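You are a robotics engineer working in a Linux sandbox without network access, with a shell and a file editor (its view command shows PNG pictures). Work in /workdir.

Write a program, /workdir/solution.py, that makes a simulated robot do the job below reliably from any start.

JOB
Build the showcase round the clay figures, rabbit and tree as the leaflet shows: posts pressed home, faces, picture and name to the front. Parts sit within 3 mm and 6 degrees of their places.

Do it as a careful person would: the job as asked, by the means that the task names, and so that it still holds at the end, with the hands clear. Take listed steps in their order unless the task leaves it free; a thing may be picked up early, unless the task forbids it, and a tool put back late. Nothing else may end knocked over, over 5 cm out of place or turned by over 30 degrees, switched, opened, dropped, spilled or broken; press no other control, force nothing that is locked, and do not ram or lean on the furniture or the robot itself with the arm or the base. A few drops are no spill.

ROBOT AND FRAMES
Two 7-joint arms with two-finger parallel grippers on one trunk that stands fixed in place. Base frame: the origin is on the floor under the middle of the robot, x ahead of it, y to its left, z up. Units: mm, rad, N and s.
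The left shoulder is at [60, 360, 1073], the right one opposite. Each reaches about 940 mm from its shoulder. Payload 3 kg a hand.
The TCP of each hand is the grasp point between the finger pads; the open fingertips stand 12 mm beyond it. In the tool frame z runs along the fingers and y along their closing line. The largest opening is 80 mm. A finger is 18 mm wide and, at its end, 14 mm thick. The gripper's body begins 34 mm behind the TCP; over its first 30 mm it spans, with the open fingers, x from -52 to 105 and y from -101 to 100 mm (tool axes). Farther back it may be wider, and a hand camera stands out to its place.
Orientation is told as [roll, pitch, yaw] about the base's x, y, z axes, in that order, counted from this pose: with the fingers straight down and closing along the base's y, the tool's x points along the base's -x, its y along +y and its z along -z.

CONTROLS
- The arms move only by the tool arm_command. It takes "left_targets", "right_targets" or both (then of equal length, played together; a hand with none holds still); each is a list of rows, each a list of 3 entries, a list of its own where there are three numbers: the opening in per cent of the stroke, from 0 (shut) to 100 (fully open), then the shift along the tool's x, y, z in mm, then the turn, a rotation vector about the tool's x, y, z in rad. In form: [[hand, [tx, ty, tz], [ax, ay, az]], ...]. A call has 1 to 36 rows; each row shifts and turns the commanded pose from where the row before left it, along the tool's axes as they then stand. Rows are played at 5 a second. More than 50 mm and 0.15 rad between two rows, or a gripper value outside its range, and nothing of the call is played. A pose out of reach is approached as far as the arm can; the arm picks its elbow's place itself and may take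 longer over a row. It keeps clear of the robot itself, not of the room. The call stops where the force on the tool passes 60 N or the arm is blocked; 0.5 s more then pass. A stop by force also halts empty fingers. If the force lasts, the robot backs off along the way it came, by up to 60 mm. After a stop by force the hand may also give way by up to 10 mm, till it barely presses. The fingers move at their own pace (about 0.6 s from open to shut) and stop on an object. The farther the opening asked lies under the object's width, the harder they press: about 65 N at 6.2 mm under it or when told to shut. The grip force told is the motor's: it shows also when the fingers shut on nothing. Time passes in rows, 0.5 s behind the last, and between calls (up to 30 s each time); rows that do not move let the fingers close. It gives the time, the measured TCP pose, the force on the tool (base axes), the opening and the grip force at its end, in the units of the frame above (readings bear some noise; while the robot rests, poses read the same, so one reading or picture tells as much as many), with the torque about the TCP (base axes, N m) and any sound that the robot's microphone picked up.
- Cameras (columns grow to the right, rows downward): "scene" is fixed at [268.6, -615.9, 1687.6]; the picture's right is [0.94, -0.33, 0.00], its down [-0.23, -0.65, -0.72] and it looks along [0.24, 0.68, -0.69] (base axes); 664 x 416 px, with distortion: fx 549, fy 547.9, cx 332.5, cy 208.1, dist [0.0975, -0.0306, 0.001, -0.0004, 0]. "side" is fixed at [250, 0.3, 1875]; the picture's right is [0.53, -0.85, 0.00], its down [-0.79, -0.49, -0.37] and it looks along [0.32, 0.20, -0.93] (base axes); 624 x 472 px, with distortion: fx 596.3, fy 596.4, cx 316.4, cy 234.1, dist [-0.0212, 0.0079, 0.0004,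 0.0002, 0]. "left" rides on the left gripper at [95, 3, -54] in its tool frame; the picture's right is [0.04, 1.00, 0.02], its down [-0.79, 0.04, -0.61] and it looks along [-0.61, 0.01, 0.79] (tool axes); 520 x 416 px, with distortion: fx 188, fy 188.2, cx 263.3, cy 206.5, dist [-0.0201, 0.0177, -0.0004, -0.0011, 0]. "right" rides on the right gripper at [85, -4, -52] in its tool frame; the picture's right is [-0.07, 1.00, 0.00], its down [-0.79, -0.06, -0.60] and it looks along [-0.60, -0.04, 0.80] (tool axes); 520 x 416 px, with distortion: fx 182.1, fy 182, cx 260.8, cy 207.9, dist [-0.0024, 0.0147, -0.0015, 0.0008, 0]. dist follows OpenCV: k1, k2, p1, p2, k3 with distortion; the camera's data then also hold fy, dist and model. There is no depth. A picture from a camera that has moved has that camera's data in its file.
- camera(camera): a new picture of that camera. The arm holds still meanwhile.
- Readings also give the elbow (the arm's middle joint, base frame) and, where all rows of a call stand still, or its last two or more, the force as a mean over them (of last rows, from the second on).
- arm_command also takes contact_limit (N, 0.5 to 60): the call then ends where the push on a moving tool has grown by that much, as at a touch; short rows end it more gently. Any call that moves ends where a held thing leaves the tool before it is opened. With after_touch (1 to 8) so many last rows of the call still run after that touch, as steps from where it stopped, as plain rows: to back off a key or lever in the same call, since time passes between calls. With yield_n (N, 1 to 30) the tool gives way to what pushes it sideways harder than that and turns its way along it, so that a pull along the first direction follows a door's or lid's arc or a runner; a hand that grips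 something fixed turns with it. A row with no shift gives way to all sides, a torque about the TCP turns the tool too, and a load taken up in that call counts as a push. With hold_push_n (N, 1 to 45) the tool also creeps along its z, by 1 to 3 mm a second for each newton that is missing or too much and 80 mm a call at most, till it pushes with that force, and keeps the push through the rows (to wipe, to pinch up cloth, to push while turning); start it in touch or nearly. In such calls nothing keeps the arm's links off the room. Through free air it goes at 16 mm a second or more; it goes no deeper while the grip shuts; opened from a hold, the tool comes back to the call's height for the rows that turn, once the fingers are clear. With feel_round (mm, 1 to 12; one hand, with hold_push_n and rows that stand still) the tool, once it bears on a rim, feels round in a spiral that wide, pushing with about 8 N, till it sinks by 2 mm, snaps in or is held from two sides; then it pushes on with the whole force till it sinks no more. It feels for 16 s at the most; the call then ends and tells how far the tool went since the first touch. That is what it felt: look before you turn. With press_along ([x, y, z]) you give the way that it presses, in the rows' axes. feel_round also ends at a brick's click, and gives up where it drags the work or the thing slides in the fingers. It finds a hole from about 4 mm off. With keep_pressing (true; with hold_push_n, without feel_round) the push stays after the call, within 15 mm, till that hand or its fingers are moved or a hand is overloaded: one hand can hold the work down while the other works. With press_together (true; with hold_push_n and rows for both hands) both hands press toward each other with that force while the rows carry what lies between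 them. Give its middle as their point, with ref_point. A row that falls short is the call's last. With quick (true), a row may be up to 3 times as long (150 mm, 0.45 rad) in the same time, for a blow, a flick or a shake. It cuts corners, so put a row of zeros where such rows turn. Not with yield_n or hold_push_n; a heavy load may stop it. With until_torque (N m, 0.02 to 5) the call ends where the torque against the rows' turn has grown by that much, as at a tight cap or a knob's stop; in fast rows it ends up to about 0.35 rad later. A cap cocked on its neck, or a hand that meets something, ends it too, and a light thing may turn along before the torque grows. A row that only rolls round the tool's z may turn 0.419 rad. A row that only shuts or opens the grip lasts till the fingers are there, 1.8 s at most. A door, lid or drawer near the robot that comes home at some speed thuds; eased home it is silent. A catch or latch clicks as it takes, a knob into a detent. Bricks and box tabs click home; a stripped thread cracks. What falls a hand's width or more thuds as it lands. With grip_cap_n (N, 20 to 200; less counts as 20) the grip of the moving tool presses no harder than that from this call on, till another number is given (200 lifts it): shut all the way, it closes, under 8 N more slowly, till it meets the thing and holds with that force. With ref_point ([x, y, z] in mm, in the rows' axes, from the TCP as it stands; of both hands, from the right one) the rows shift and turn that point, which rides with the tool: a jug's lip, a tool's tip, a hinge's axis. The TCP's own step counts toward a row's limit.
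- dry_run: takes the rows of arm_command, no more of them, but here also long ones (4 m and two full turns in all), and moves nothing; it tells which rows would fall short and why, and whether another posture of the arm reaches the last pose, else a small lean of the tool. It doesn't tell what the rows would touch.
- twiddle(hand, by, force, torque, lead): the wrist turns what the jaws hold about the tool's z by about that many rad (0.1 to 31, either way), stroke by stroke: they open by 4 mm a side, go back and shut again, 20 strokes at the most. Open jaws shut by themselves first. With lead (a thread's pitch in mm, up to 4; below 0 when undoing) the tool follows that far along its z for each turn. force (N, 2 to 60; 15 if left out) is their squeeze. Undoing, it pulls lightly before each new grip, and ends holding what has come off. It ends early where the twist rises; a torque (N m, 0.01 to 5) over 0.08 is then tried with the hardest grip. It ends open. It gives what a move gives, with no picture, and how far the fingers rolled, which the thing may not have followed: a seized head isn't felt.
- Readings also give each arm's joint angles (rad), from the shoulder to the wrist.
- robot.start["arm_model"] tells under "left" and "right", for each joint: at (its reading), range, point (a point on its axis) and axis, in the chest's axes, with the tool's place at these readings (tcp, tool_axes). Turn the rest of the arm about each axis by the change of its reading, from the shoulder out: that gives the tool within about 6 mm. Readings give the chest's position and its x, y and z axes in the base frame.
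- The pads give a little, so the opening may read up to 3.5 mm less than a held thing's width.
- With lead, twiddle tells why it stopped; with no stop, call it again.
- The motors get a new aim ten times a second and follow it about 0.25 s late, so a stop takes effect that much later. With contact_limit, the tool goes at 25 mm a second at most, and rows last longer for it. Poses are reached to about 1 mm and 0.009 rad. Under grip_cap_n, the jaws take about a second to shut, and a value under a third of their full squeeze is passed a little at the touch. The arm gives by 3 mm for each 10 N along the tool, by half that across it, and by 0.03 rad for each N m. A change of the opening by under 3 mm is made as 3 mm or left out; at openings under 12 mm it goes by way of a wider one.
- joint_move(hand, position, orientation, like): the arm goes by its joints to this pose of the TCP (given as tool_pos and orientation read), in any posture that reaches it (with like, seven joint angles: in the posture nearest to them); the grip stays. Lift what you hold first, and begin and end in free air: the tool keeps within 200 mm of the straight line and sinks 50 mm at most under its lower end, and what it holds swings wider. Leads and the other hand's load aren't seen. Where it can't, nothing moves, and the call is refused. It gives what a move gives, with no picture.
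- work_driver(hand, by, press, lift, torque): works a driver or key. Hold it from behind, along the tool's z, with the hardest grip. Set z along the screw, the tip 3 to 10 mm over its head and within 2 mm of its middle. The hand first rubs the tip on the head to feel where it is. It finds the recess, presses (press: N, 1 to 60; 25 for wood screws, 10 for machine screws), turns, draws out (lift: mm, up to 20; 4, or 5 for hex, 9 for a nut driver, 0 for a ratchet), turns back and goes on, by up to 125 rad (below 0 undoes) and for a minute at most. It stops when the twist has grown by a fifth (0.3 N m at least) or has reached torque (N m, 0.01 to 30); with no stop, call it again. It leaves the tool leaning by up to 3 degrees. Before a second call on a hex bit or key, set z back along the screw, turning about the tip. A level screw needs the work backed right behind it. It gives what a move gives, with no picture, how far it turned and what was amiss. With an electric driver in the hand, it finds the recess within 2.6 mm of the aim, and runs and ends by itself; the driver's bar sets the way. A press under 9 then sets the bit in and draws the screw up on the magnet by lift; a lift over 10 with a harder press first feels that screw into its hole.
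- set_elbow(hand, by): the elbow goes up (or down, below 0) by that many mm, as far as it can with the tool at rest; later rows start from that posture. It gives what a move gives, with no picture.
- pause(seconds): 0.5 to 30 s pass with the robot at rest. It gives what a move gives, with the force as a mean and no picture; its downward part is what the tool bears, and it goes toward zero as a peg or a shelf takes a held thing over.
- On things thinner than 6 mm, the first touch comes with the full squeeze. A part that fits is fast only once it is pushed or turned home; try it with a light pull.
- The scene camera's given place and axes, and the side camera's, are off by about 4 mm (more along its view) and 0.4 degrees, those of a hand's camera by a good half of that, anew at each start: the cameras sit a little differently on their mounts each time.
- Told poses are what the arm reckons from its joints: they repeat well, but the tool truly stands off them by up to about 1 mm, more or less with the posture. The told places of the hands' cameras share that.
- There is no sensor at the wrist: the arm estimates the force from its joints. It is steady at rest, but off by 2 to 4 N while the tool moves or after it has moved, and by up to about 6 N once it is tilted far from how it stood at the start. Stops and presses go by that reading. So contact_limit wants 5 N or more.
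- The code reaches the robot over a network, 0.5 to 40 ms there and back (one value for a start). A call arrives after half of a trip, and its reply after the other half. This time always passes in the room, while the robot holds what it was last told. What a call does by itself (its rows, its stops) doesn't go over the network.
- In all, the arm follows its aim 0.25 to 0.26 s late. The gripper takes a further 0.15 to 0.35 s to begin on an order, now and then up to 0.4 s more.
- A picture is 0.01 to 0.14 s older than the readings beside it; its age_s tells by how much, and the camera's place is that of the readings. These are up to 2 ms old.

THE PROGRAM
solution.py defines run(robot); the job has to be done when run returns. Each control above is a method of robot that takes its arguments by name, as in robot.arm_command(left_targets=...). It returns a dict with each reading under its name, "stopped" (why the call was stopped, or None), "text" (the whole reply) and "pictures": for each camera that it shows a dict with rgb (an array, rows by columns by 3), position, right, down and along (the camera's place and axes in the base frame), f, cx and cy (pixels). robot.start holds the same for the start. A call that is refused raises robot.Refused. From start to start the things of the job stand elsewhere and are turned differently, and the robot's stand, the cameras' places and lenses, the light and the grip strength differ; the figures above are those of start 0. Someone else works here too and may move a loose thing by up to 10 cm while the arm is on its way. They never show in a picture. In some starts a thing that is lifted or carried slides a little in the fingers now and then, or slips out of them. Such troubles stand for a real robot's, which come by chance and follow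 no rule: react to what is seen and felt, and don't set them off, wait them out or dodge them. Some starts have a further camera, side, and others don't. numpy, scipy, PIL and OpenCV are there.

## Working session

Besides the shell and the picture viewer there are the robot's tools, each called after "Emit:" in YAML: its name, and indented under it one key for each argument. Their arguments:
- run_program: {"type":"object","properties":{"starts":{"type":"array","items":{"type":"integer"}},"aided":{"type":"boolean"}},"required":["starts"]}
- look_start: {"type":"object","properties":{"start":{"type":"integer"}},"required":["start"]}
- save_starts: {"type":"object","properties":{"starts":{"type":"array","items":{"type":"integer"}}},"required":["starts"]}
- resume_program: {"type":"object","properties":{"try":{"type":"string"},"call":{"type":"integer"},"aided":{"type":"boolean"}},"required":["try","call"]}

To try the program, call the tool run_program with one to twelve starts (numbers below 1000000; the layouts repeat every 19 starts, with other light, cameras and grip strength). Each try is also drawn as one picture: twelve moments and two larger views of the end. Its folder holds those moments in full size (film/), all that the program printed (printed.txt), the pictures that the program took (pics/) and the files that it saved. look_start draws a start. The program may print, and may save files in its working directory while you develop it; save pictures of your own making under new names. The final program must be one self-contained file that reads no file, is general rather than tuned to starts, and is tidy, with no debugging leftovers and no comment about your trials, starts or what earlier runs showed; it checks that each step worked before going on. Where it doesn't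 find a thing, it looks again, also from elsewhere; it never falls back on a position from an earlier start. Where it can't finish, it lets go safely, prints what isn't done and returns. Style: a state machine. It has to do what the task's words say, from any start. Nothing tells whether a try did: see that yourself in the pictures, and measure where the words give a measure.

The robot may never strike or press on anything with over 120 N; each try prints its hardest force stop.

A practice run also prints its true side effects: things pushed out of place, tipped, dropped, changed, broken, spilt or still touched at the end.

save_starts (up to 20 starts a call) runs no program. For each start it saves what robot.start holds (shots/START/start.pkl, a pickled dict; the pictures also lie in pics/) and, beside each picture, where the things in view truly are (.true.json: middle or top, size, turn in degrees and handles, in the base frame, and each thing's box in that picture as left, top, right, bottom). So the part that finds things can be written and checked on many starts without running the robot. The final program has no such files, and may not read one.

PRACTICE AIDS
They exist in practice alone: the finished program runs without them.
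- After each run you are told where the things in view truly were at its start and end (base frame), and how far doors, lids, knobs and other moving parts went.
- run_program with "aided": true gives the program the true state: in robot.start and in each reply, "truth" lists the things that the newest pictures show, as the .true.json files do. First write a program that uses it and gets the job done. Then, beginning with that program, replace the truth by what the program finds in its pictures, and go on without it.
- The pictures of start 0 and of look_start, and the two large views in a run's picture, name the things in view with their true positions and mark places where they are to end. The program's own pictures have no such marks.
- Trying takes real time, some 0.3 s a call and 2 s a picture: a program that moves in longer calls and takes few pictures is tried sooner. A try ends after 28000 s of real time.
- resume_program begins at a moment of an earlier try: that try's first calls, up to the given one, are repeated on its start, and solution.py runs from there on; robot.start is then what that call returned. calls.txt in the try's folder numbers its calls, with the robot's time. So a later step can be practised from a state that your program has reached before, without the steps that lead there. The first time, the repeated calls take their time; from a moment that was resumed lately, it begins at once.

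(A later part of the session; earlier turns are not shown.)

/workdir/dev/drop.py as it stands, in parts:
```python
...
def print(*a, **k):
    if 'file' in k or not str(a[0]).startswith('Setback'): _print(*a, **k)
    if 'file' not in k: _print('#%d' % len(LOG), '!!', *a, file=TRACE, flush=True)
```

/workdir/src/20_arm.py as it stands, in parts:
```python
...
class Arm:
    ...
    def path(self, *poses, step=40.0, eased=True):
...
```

View /workdir/runs/028_start505/film.png

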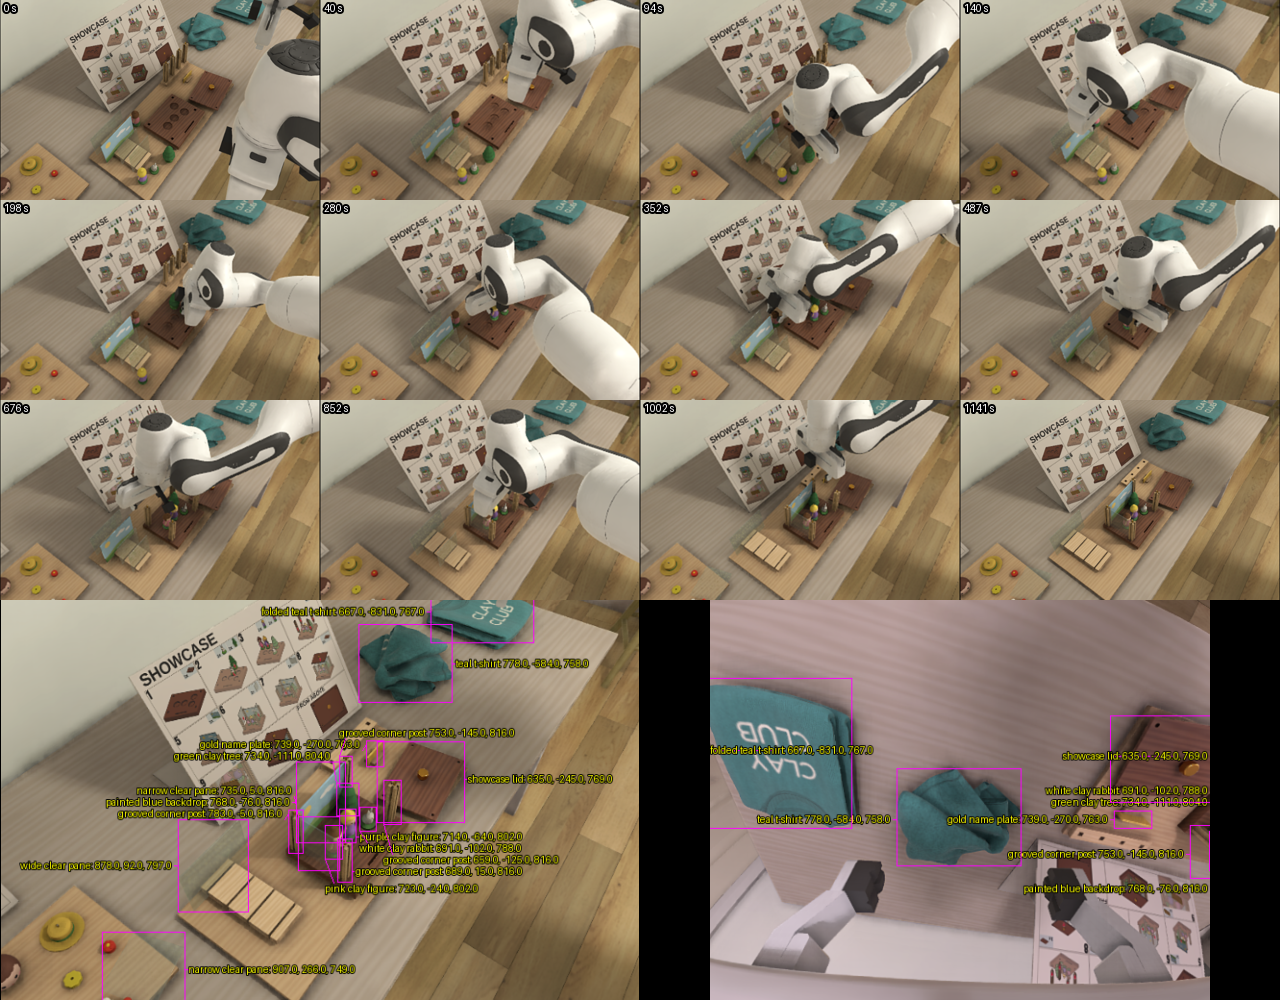

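View /workdir/runs/028_start506/film.png

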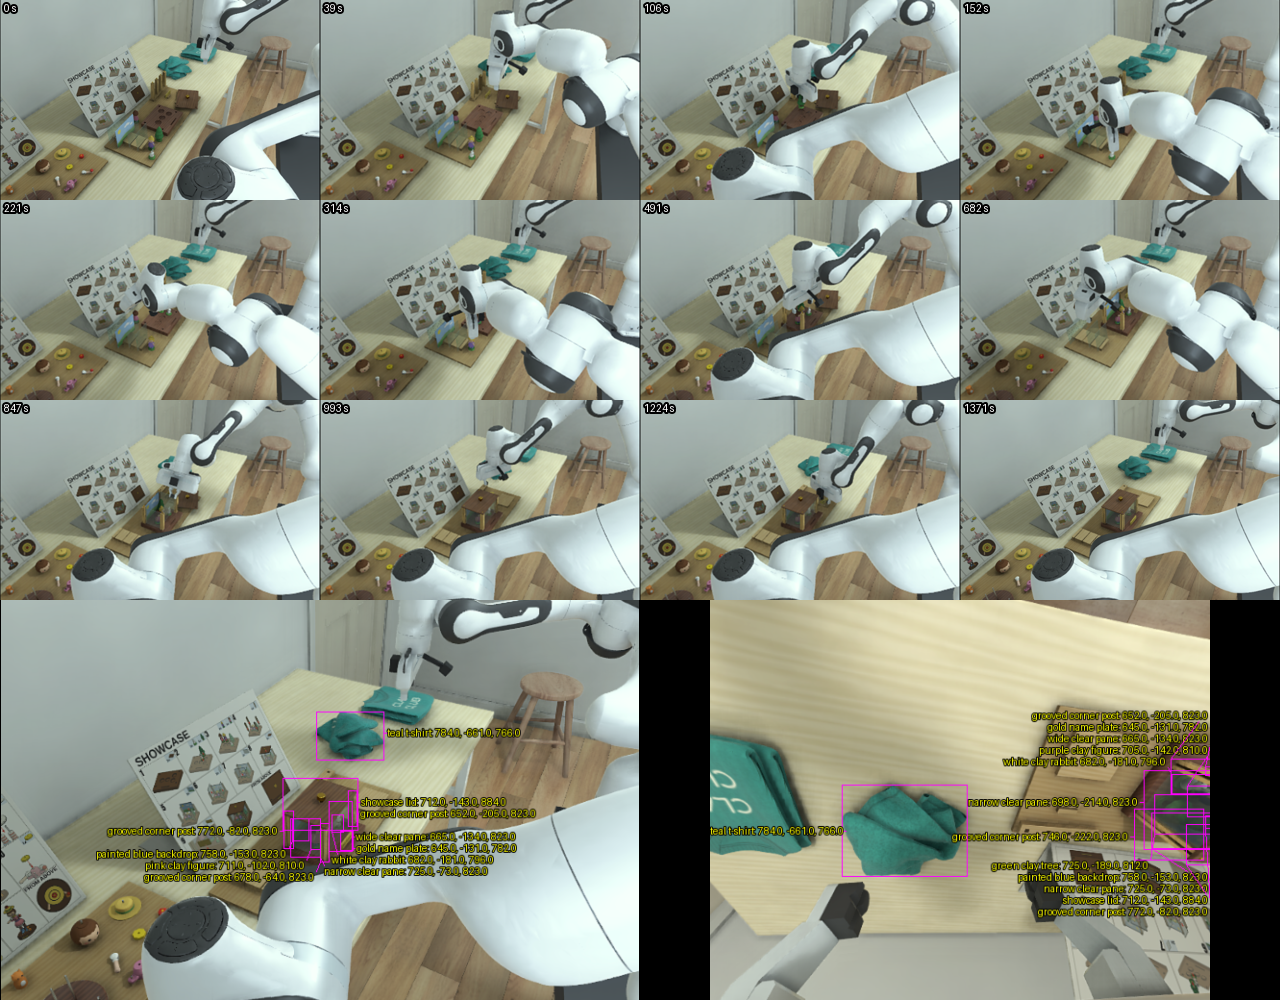

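```bash
cd /workdir/runs/028_start505 && ls; ls pics | wc -l; grep -n "left the tool" calls.txt | cut -c1-250; wc -l calls.txt; sed -n 1,3p calls.txt | cut -c1-300
```

```text
calls.txt
film
film.png
pics
printed.txt
solution.py
362
578 calls.txt
1 3.8 s arm_command
2 7.7 s arm_command
3 11.8 s arm_command
```

```bash
cd /workdir && cat src/90_job.py
```

```text
# ---------------------------------------------------------------- the job

PECKS = [(0, 0)] + [(r * math.cos(a), r * math.sin(a)) for r, count in ((1.2, 4), (2.4, 8)) for a in turns(count)]
SETBACKS = 10


class Job:
    """The state machine. A state does one step, checks it and returns the next state."""

    def __init__(self, robot):
        self.robot, self.steps = robot, leaflet()
        self.bench = Bench(robot, sum(self.steps, []))
        self.part, self.plan, self.goal = None, None, None
        self.setbacks, self.begun, self.barred, self.doubted = 0, False, [], {}

    def run(self):
        state = self.survey
        while state:
            try:
                state = state()
            except (Trouble, self.robot.Refused, ValueError, cv2.error) as trouble:
                print(f"Setback: {trouble}")
                self.setbacks += 1
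                state = self.recover if self.setbacks < SETBACKS + 4 else None
        missing = [part.name for part in self.bench.parts if not part.built]
        print(f"Not done: {', '.join(missing)}" if missing else "The showcase is built.")

    def goal_frame(self):
        return self.bench.plinth.frame.carry(self.goal)

    def way_out(self, pose, rise):
        """The poses by which the hand rises from the pose."""
        bench = self.bench
        if not (self.part and self.part.standoff and bench.on_plinth(bench.arm.board.to_local(pose[:3]))):
            return [shifted(pose, rise * UP)]
        back, free = -self.part.standoff * axes_of(pose)[:, 2] * (1, 1, 0), (self.part.entry + 4) * UP
        return [shifted(pose, free), shifted(pose, free + back), shifted(pose, rise * UP + back)]

    def doubt(self, thing):
        """Asks for a closer look at a thing that seems to have been moved, unless one has just found it in its place."""
        if np.linalg.norm(thing.frame.origin - self.doubted.get(thing, math.inf)) > 4:
            self.doubted[thing] = thing.frame.origin
            raise Trouble(f"the {thing.name} seems to have been moved")

    def in_hand(self):
        width = self.plan.grasp.width
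        return -min(4.5, width / 2) < self.bench.arm.opening - width < 4.0 + 12 * min(tilt_of(self.plan.source), 0.4)

    def look_at_load(self):
        """A picture with the part masked, and the part's frame in the tool's axes as that picture shows it."""
        bench, part = self.bench, self.part
        if not self.in_hand():
            raise Trouble(f"the {part.name} slipped out of the fingers")
        shot = bench.arm.look()
        frame = shot.tool.carry(part.measure_held(bench.held, shot)[1])
        held = shot.tool.sees(stood_up(frame) if tilt_of(frame) < part.sway else frame)
        return shot.without(frame.to_base(part.hull())), held

    def hover(self, frame):
        """Takes the part to a little over the frame."""
        bench = self.bench
        bench.travel(self.way_out(bench.arm.holding(bench.held, frame), bench.depth_at(self.part, frame) + 26)[-1])

    def set_in(self, frame):
        """Lowers the part to the frame, trying a little aside where it lands on a rim; tells whether it got there."""
        part, arm = self.part, self.bench.arm
        pose, depth = arm.holding(self.bench.held, frame), self.bench.depth_at(part, frame)
        way = self.way_out(pose, depth + 4)[::-1]
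        arm.move(at_height(way[0], arm.aim[2]), step=10, settle=1)
        arm.feel_along(way)
        if depth < 3:
            arm.feel(shifted(pose, -UP), step=2.0)
            return True
        for aside in PECKS:
            aim = shifted(pose, arm.board.axes @ (*aside, 0))
            if any(aside):
                arm.move(shifted(arm.aim, 4 * UP), at_height(aim, arm.aim[2] + 4), step=10, settle=1)
            arm.feel(shifted(aim, -0.6 * part.push * UP * (not part.guided)), part.push, 2.0)
            if not self.in_hand():
                raise Trouble(f"the {part.name} slipped out of the fingers")
            if arm.pose[2] - pose[2] < min(part.give, 0.6 * depth) or arm.snapped:
                return True
        return False

    def push_home(self):
        arm = self.bench.arm
        deep = shifted(arm.aim, -30 * UP)
        for force in (30, 42, 55):
            if not arm.snapped:
                arm.feel(deep, force, 2.0)

    def let_go(self):
        """Opens the fingers a little and rises till they may open wide."""
        bench, arm = self.bench, self.bench.arm
        arm.play([at_height(arm.aim, arm.pose[2])])
        arm.grip(max(arm.opening, self.plan.grasp.width + RELEASE if self.plan else 0))
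        bench.load = None
        way = self.way_out(arm.aim, 40)
        arm.move(*way[:-1], bench.lifted_clear(way[-1], 10), step=12)

    def survey(self):
        guesses = [(620, 20), (620, 250), (620, -200)]
        for arm in self.bench.arms.values():
            for each in self.bench.arms.values():
                each.move(at_height(each.aim, each.rest[2]), each.rest)
            survey(arm, guesses)
            guesses.insert(0, arm.board.origin[:2])
            self.bench.arm = arm
        return self.scan

    def scan(self):
        """Looks over the parts of the first step that is not done, and settles on one of them."""
        bench = self.bench
        waiting = next(filter(None, ([part for part in step if not part.built] for step in self.steps)), None)
        if not waiting or self.setbacks >= SETBACKS:
            return self.finish
        figures = [part for part in bench.parts if isinstance(part, Figure) and not part.built and part not in waiting]
        bench.scan(waiting + figures, self.barred)
        unseen = [part for part in bench.parts if isinstance(part, (Lid, Plate)) and not (part.frame or part.fallen)]
        if unseen and any(part.frame and part.lying for part in waiting):
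            bench.scan(unseen, [])
        if not (self.begun and self.part in waiting):
            self.part = bench.easiest(waiting)
        return self.inspect

    def inspect(self):
        part = self.part
        if part.frame and self.bench.inspect(part):
            return self.choose
        if part.frame and part.fallen:
            self.barred.append((*part.middle(part.frame)[:2], 0, 0, 0, 12, 0))
        part.frame = None
        part.lose()
        self.setbacks += 1
        raise Trouble(f"the {part.name} was not found")

    def choose(self):
        bench, part = self.bench, self.part
        if part.at_home(bench.plinth.frame, 0.01 * min(self.setbacks - 1, 4)):
            if part.snaps and not part.clicked:
                return self.press_down
            part.built, part.fallen = True, False
            self.setbacks, self.begun, self.barred, self.doubted = 0, False, [], {}
            return self.scan
        if self.setbacks >= SETBACKS:
            return self.finish
        for _, plan in itertools.islice(bench.plans(part), 12):
            bench.use(plan.arm)
            held = held_by(plan.grasp, plan.arm.board.scale)
            ends = [plan.arm.holding(held, frame) for frame in (plan.source, plan.goal)]
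            if plan.arm.can_follow([shifted(end, rise * UP) for end in ends for rise in (140, 0, 140)]):
                self.plan, self.goal = plan, bench.plinth.frame.sees(plan.goal)
                return self.approach
        self.begun = False
        self.setbacks += 1
        raise Trouble(f"there is no room to take the {part.name}")

    def approach(self):
        bench, part, (arm, grasp, source, _) = self.bench, self.part, self.plan
        bench.use(arm)
        pose = arm.holding(held_by(grasp, arm.board.scale), source)
        seen = arm.board.carry(as_gripped(part.frame, grasp))
        arm.asked = STROKE
        over = self.way_out(np.r_[seen.to_base(grasp.point), pose[3:]], part.height - grasp.point[2] + 24)[-1]
        bench.travel(bench.lifted_clear(over, 8))
        if part.loose and not part.fallen:
            shot = arm.look()
            score, frame = part.measure(seen, [shot])
            if score < 0.6 * part.sure or np.any(np.abs((frame.origin - seen.origin) @ shot.tool.axes) > (8, 3, 8)):
                self.doubt(part)
        return self.grip

    def grip(self):
        bench, part, (arm, grasp, source, _) = self.bench, self.part, self.plan
        held = held_by(grasp, arm.board.scale)
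        pose = arm.holding(held, source)
        arm.grip(grasp.opening)
        flat = part.lying and isinstance(part, Slab)
        if arm.feel(at_height(arm.aim, pose[2] - 4 * flat)) and arm.pose[2] > pose[2] + 1.5 + flat:
            raise Trouble(f"the fingers met something beside the {part.name}")
        arm.move(at_height(pose, arm.pose[2] + 0.2) if flat else pose, step=4)
        arm.grip(0, GENTLE if part.guided and tilt_of(source) > 0.1 else part.squeeze)
        if not self.in_hand():
            raise Trouble(f"the fingers did not get the {part.name}")
        miss = frame_of(arm.pose).sees(frame_of(pose))
        miss = np.r_[miss.origin, cv2.Rodrigues(miss.axes)[0].ravel()] * (1, 0, 1, 0, 1, 0)
        bench.load, bench.held, self.begun = part, held.nudged(LEVEL, miss), True
        return self.lift

    def lift(self):
        """Lifts the part a little; one that slides in the fingers goes back down the way it came."""
        part, arm = self.part, self.bench.arm
        way = [arm.aim, *self.way_out(arm.aim, 40)]
        if arm.feel_along(way[1:], 30):
            raise Trouble(f"the {part.name} is stuck")
        arm.grip(0, part.squeeze)
        slide = axes_of(arm.pose) @ self.look_at_load()[1].to_base(self.plan.grasp.point)
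        if slide @ -UP < 7:
            return self.carry
        arm.feel_along(way[-2::-1])
        part.lose()
        self.let_go()
        raise Trouble(f"the {part.name} has slid in the fingers")

    def carry(self):
        self.hover(self.goal_frame())
        return self.align

    def align(self):
        bench, plinth = self.bench, self.bench.plinth
        shot, bench.held = self.look_at_load()
        if bench.on_plinth(self.goal_frame().origin) and not bench.confirm(plinth, plinth.frame, [shot], 0.85):
            self.doubt(plinth)
        return self.insert

    def insert(self):
        """A pane that is held near one end keeps to that end's groove, where a touch cannot swing it in the fingers."""
        if not self.set_in(self.goal_frame().child((0.02 * self.plan.grasp.point[0] * self.part.guided, 0, 0))):
            raise Trouble(f"the {self.part.name} did not go in")
        return self.press if self.part.snaps and self.bench.on_plinth(self.goal_frame().origin) else self.release

    def press(self):
        self.push_home()
        return self.release

    def press_down(self):
        """Presses a post that has not clicked home yet with a shut hand."""
        bench, arm, part = self.bench, self.bench.arm, self.part
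        top = view_pose(arm, arm.board, bench.plinth.frame.carry(part.home).to_base((6, 0, part.height + 12)), 0.0)
        bench.travel(shifted(top, 20 * UP))
        arm.grip(0)
        part.clicked = True
        self.push_home()
        arm.move(shifted(top, 30 * UP), step=12)
        return self.choose

    def release(self):
        bench, part = self.bench, self.part
        part.frame = bench.plinth.frame.carry(part.home if part.guided else self.goal)
        part.fallen, part.clicked = part.lying, bench.arm.snapped
        self.let_go()
        self.setbacks += 1
        return self.choose if part.guided else self.check

    def check(self):
        bench, part = self.bench, self.part
        shots = bench.close_shots(part)
        hull = bench.arm.board.carry(part.frame).to_base(part.hull())
        bench.confirm(bench.plinth, bench.plinth.frame, [shot.without(hull) for shot in shots])
        if not bench.confirm(part, bench.plinth.frame.carry(self.goal), shots, 0.7):
            part.lose()
            raise Trouble(f"the {part.name} is not where it was put")
        return self.choose

    def recover(self):
        """Takes a part that is still in the hand back to where it came from, and starts on it anew."""
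        bench, arm = self.bench, self.bench.arm
        if not all(each.board for each in bench.arms.values()):
            return self.survey if self.setbacks < 3 else None
        if bench.load and self.in_hand():
            if self.setbacks <= SETBACKS:
                arm.move(*self.way_out(arm.aim, 20), step=10)
                self.part.frame = self.part.way_back(self.plan.source, bench.solids())
                self.hover(self.part.frame)
                self.set_in(self.part.frame)
            else:
                arm.feel(at_height(arm.aim, arm.board.origin[2]))
        elif bench.load:
            self.part.lose()
        self.let_go()
        return self.review

    def review(self):
        """Makes sure of the plinth and, while the case is open, of the figures on it."""
        bench, plinth = self.bench, self.bench.plinth
        shots = [bench.look_from(plinth.frame.to_base((aside, -40, 200)), 0.0) for aside in (-40, 40)]
        if not (bench.confirm(plinth, plinth.frame, shots, 0.8)
                or bench.accept(plinth, bench.search(plinth, shots, plinth.frame.origin, 100, []), shots, 1.3)):
            self.doubted.pop(plinth, None)
        elif not any(part.built for part in bench.parts if isinstance(part, Pane)):
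            for part in (part for part in bench.parts if part.built and isinstance(part, Figure)):
                if not bench.confirm(part, plinth.frame.carry(part.home), shots, 0.7):
                    part.lose()
                part.built = not part.fallen and part.at_home(plinth.frame, 0.04)
        return self.scan

    def finish(self):
        self.bench.park()


def run(robot):
    Job(robot).run()
```

```bash
cd /workdir/runs/028_start505 && awk '$2>780 && $2<960' calls.txt | tr '\n' ';' | sed 's/arm_command/a/g; s/ s / /g' | cut -c1-3000; echo; ls pics | grep png | tr '\n' ' ' | cut -c1-3000
```

```text
392 781.3 a;393 783.4 a;394 784.2 a;395 785.5 a;396 787.8 a;397 788.8 a;398 788.8 camera;399 794.1 a;400 794.2 camera;401 795.2 a;402 797.0 a;403 804.7 a;404 808.2 a;405 808.9 a;406 810.1 a;407 811.8 a;408 815.6 a;409 815.6 camera;410 818.2 a;411 818.2 camera;412 821.5 a;413 821.6 camera;414 824.9 a;415 825.0 camera;416 828.5 a;417 828.6 camera;418 829.0 dry_run;419 832.1 a;420 833.8 a;421 836.0 a;422 837.3 a;423 838.6 a;424 840.7 a;425 841.6 a;426 842.6 a;427 843.3 a;428 844.6 a;429 846.4 a;430 852.1 a;431 852.2 camera;432 854.7 a;433 854.8 camera;434 858.6 a;435 858.6 camera;436 861.2 a;437 861.2 camera;438 864.8 a;439 864.8 camera;440 868.2 a;441 868.2 camera;442 872.0 a;443 872.0 camera;444 876.0 a;445 876.0 camera;446 876.5 dry_run;447 880.5 a;448 882.2 a;449 884.3 a;450 885.1 a;451 886.2 a;452 888.5 a;453 889.5 a;454 889.5 camera;455 891.0 a;456 891.7 a;457 893.0 a;458 894.8 a;459 900.3 a;460 900.4 camera;461 902.9 a;462 903.0 camera;463 906.8 a;464 906.8 camera;465 909.4 a;466 909.4 camera;467 912.9 a;468 912.9 camera;469 915.5 a;470 915.5 camera;471 921.3 a;472 921.3 camera;473 923.9 a;474 923.9 camera;475 929.9 a;476 935.2 a;477 935.3 camera;478 938.6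 a;479 938.7 camera;480 942.4 a;481 942.5 camera;482 946.4 a;483 946.5 camera;484 947.3 a;485 948.2 a;486 950.0 a;487 955.7 a;488 955.7 camera;489 958.3 a;490 958.3 camera;

000_left.png 000_right.png 000_scene.png 000_side.png 005_right.png 008_right.png 010_right.png 013_right.png 015_right.png 018_right.png 024_left.png 026_left.png 029_left.png 031_left.png 034_left.png 036_left.png 039_left.png 041_left.png 044_left.png 046_left.png 052_right.png 060_right.png 063_right.png 074_right.png 076_right.png 080_left.png 083_left.png 085_left.png 088_left.png 090_left.png 093_left.png 097_left.png 105_left.png 107_left.png 131_left.png 133_left.png 135_left.png 138_left.png 140_left.png 142_left.png 145_left.png 147_left.png 149_left.png 151_left.png 155_left.png 163_left.png 166_left.png 178_left.png 180_left.png 182_left.png 184_left.png 187_left.png 189_left.png 191_left.png 193_left.png 195_left.png 198_left.png 202_right.png 210_right.png 213_right.png 223_right.png 225_right.png 227_right.png 230_right.png 233_right.png 240_right.png 243_right.png 252_right.png 254_right.png 257_right.png 259_right.png 261_right.png 263_right.png 266_right.png 268_right.png 277_right.png 280_right.png 292_right.png 295_right.png 297_right.png 299_right.png 301_right.png 303_right.png 313_right.png 315_right.png 325_right.png 327_right.png 330_right.png 332_right.png 334_right.png 336_right.png 345_right.png 347_right.png 358_right.png 360_right.png 362_right.png 364_right.png 366_right.png 369_right.png 378_right.png 380_right.png 391_right.png 393_right.png 396_left.png 398_left.png 400_left.png 402_left.png 404_left.png 415_right.png 417_right.png 429_left.png 431_left.png 433_left.png 435_left.png 437_left.png 446_left.png 448_left.png 458_left.png 460_left.png 462_left.png 464_left.png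 466_left.png 481_left.png 483_left.png 485_left.png 487_left.png 489_left.png 491_left.png 493_left.png 495_left.png 504_left.png 511_left.png 513_left.png 515_left.png 517_left.png 519_left.png 521_left.png 523_left.png 525_left.png 528_right.png 530_right.png 532_right.png 534_right.png 540_right.png 542_right.png 545_left.png 547_left.png 549_left.png 551_left.png 553_left.png 555_left.png 558_right.png 560_right.png 563_right.png 565_right.png 570_right.png 572_right.png 575_left.png 577_left.png 579_left.png 581_left.png 583_left.png 585_left.png 588_right.png 591_right.png 593_right.png 595_right.png 600_right.png 602_right.png 605_left.png 607_left.png 609_left.png 611_left.png 613_left.png 615_left.png 619_right.png 621_right.png 623_right.png 625_right.png 630_right.png 632_right.png 
```

```bash
cd /workdir/runs/028_start505 && python - <<'EOF'
import cv2, glob, json, numpy as np, os
cams=[l.split() for l in open('calls.txt') if 'camera' in l]
pics=sorted(p for p in glob.glob('pics/*.png') if not os.path.basename(p).startswith('000'))
print(len(cams),len(pics))
sel=[(c,p) for c,p in zip(cams,pics) if 409<=int(c[0])<=466]
ims=[]
for c,p in sel:
    im=cv2.imread(p)[::-1,::-1].copy()
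    cv2.putText(im,f'{c[0]} {os.path.basename(p)}',(5,20),0,0.6,(0,0,255),2); ims.append(cv2.resize(im,(390,312)))
while len(ims)%5: ims.append(ims[0]*0)
cv2.imwrite('/tmp/m.png',np.vstack([np.hstack(ims[i:i+5]) for i in range(0,len(ims),5)]))
EOF
```

```text
177 177
```

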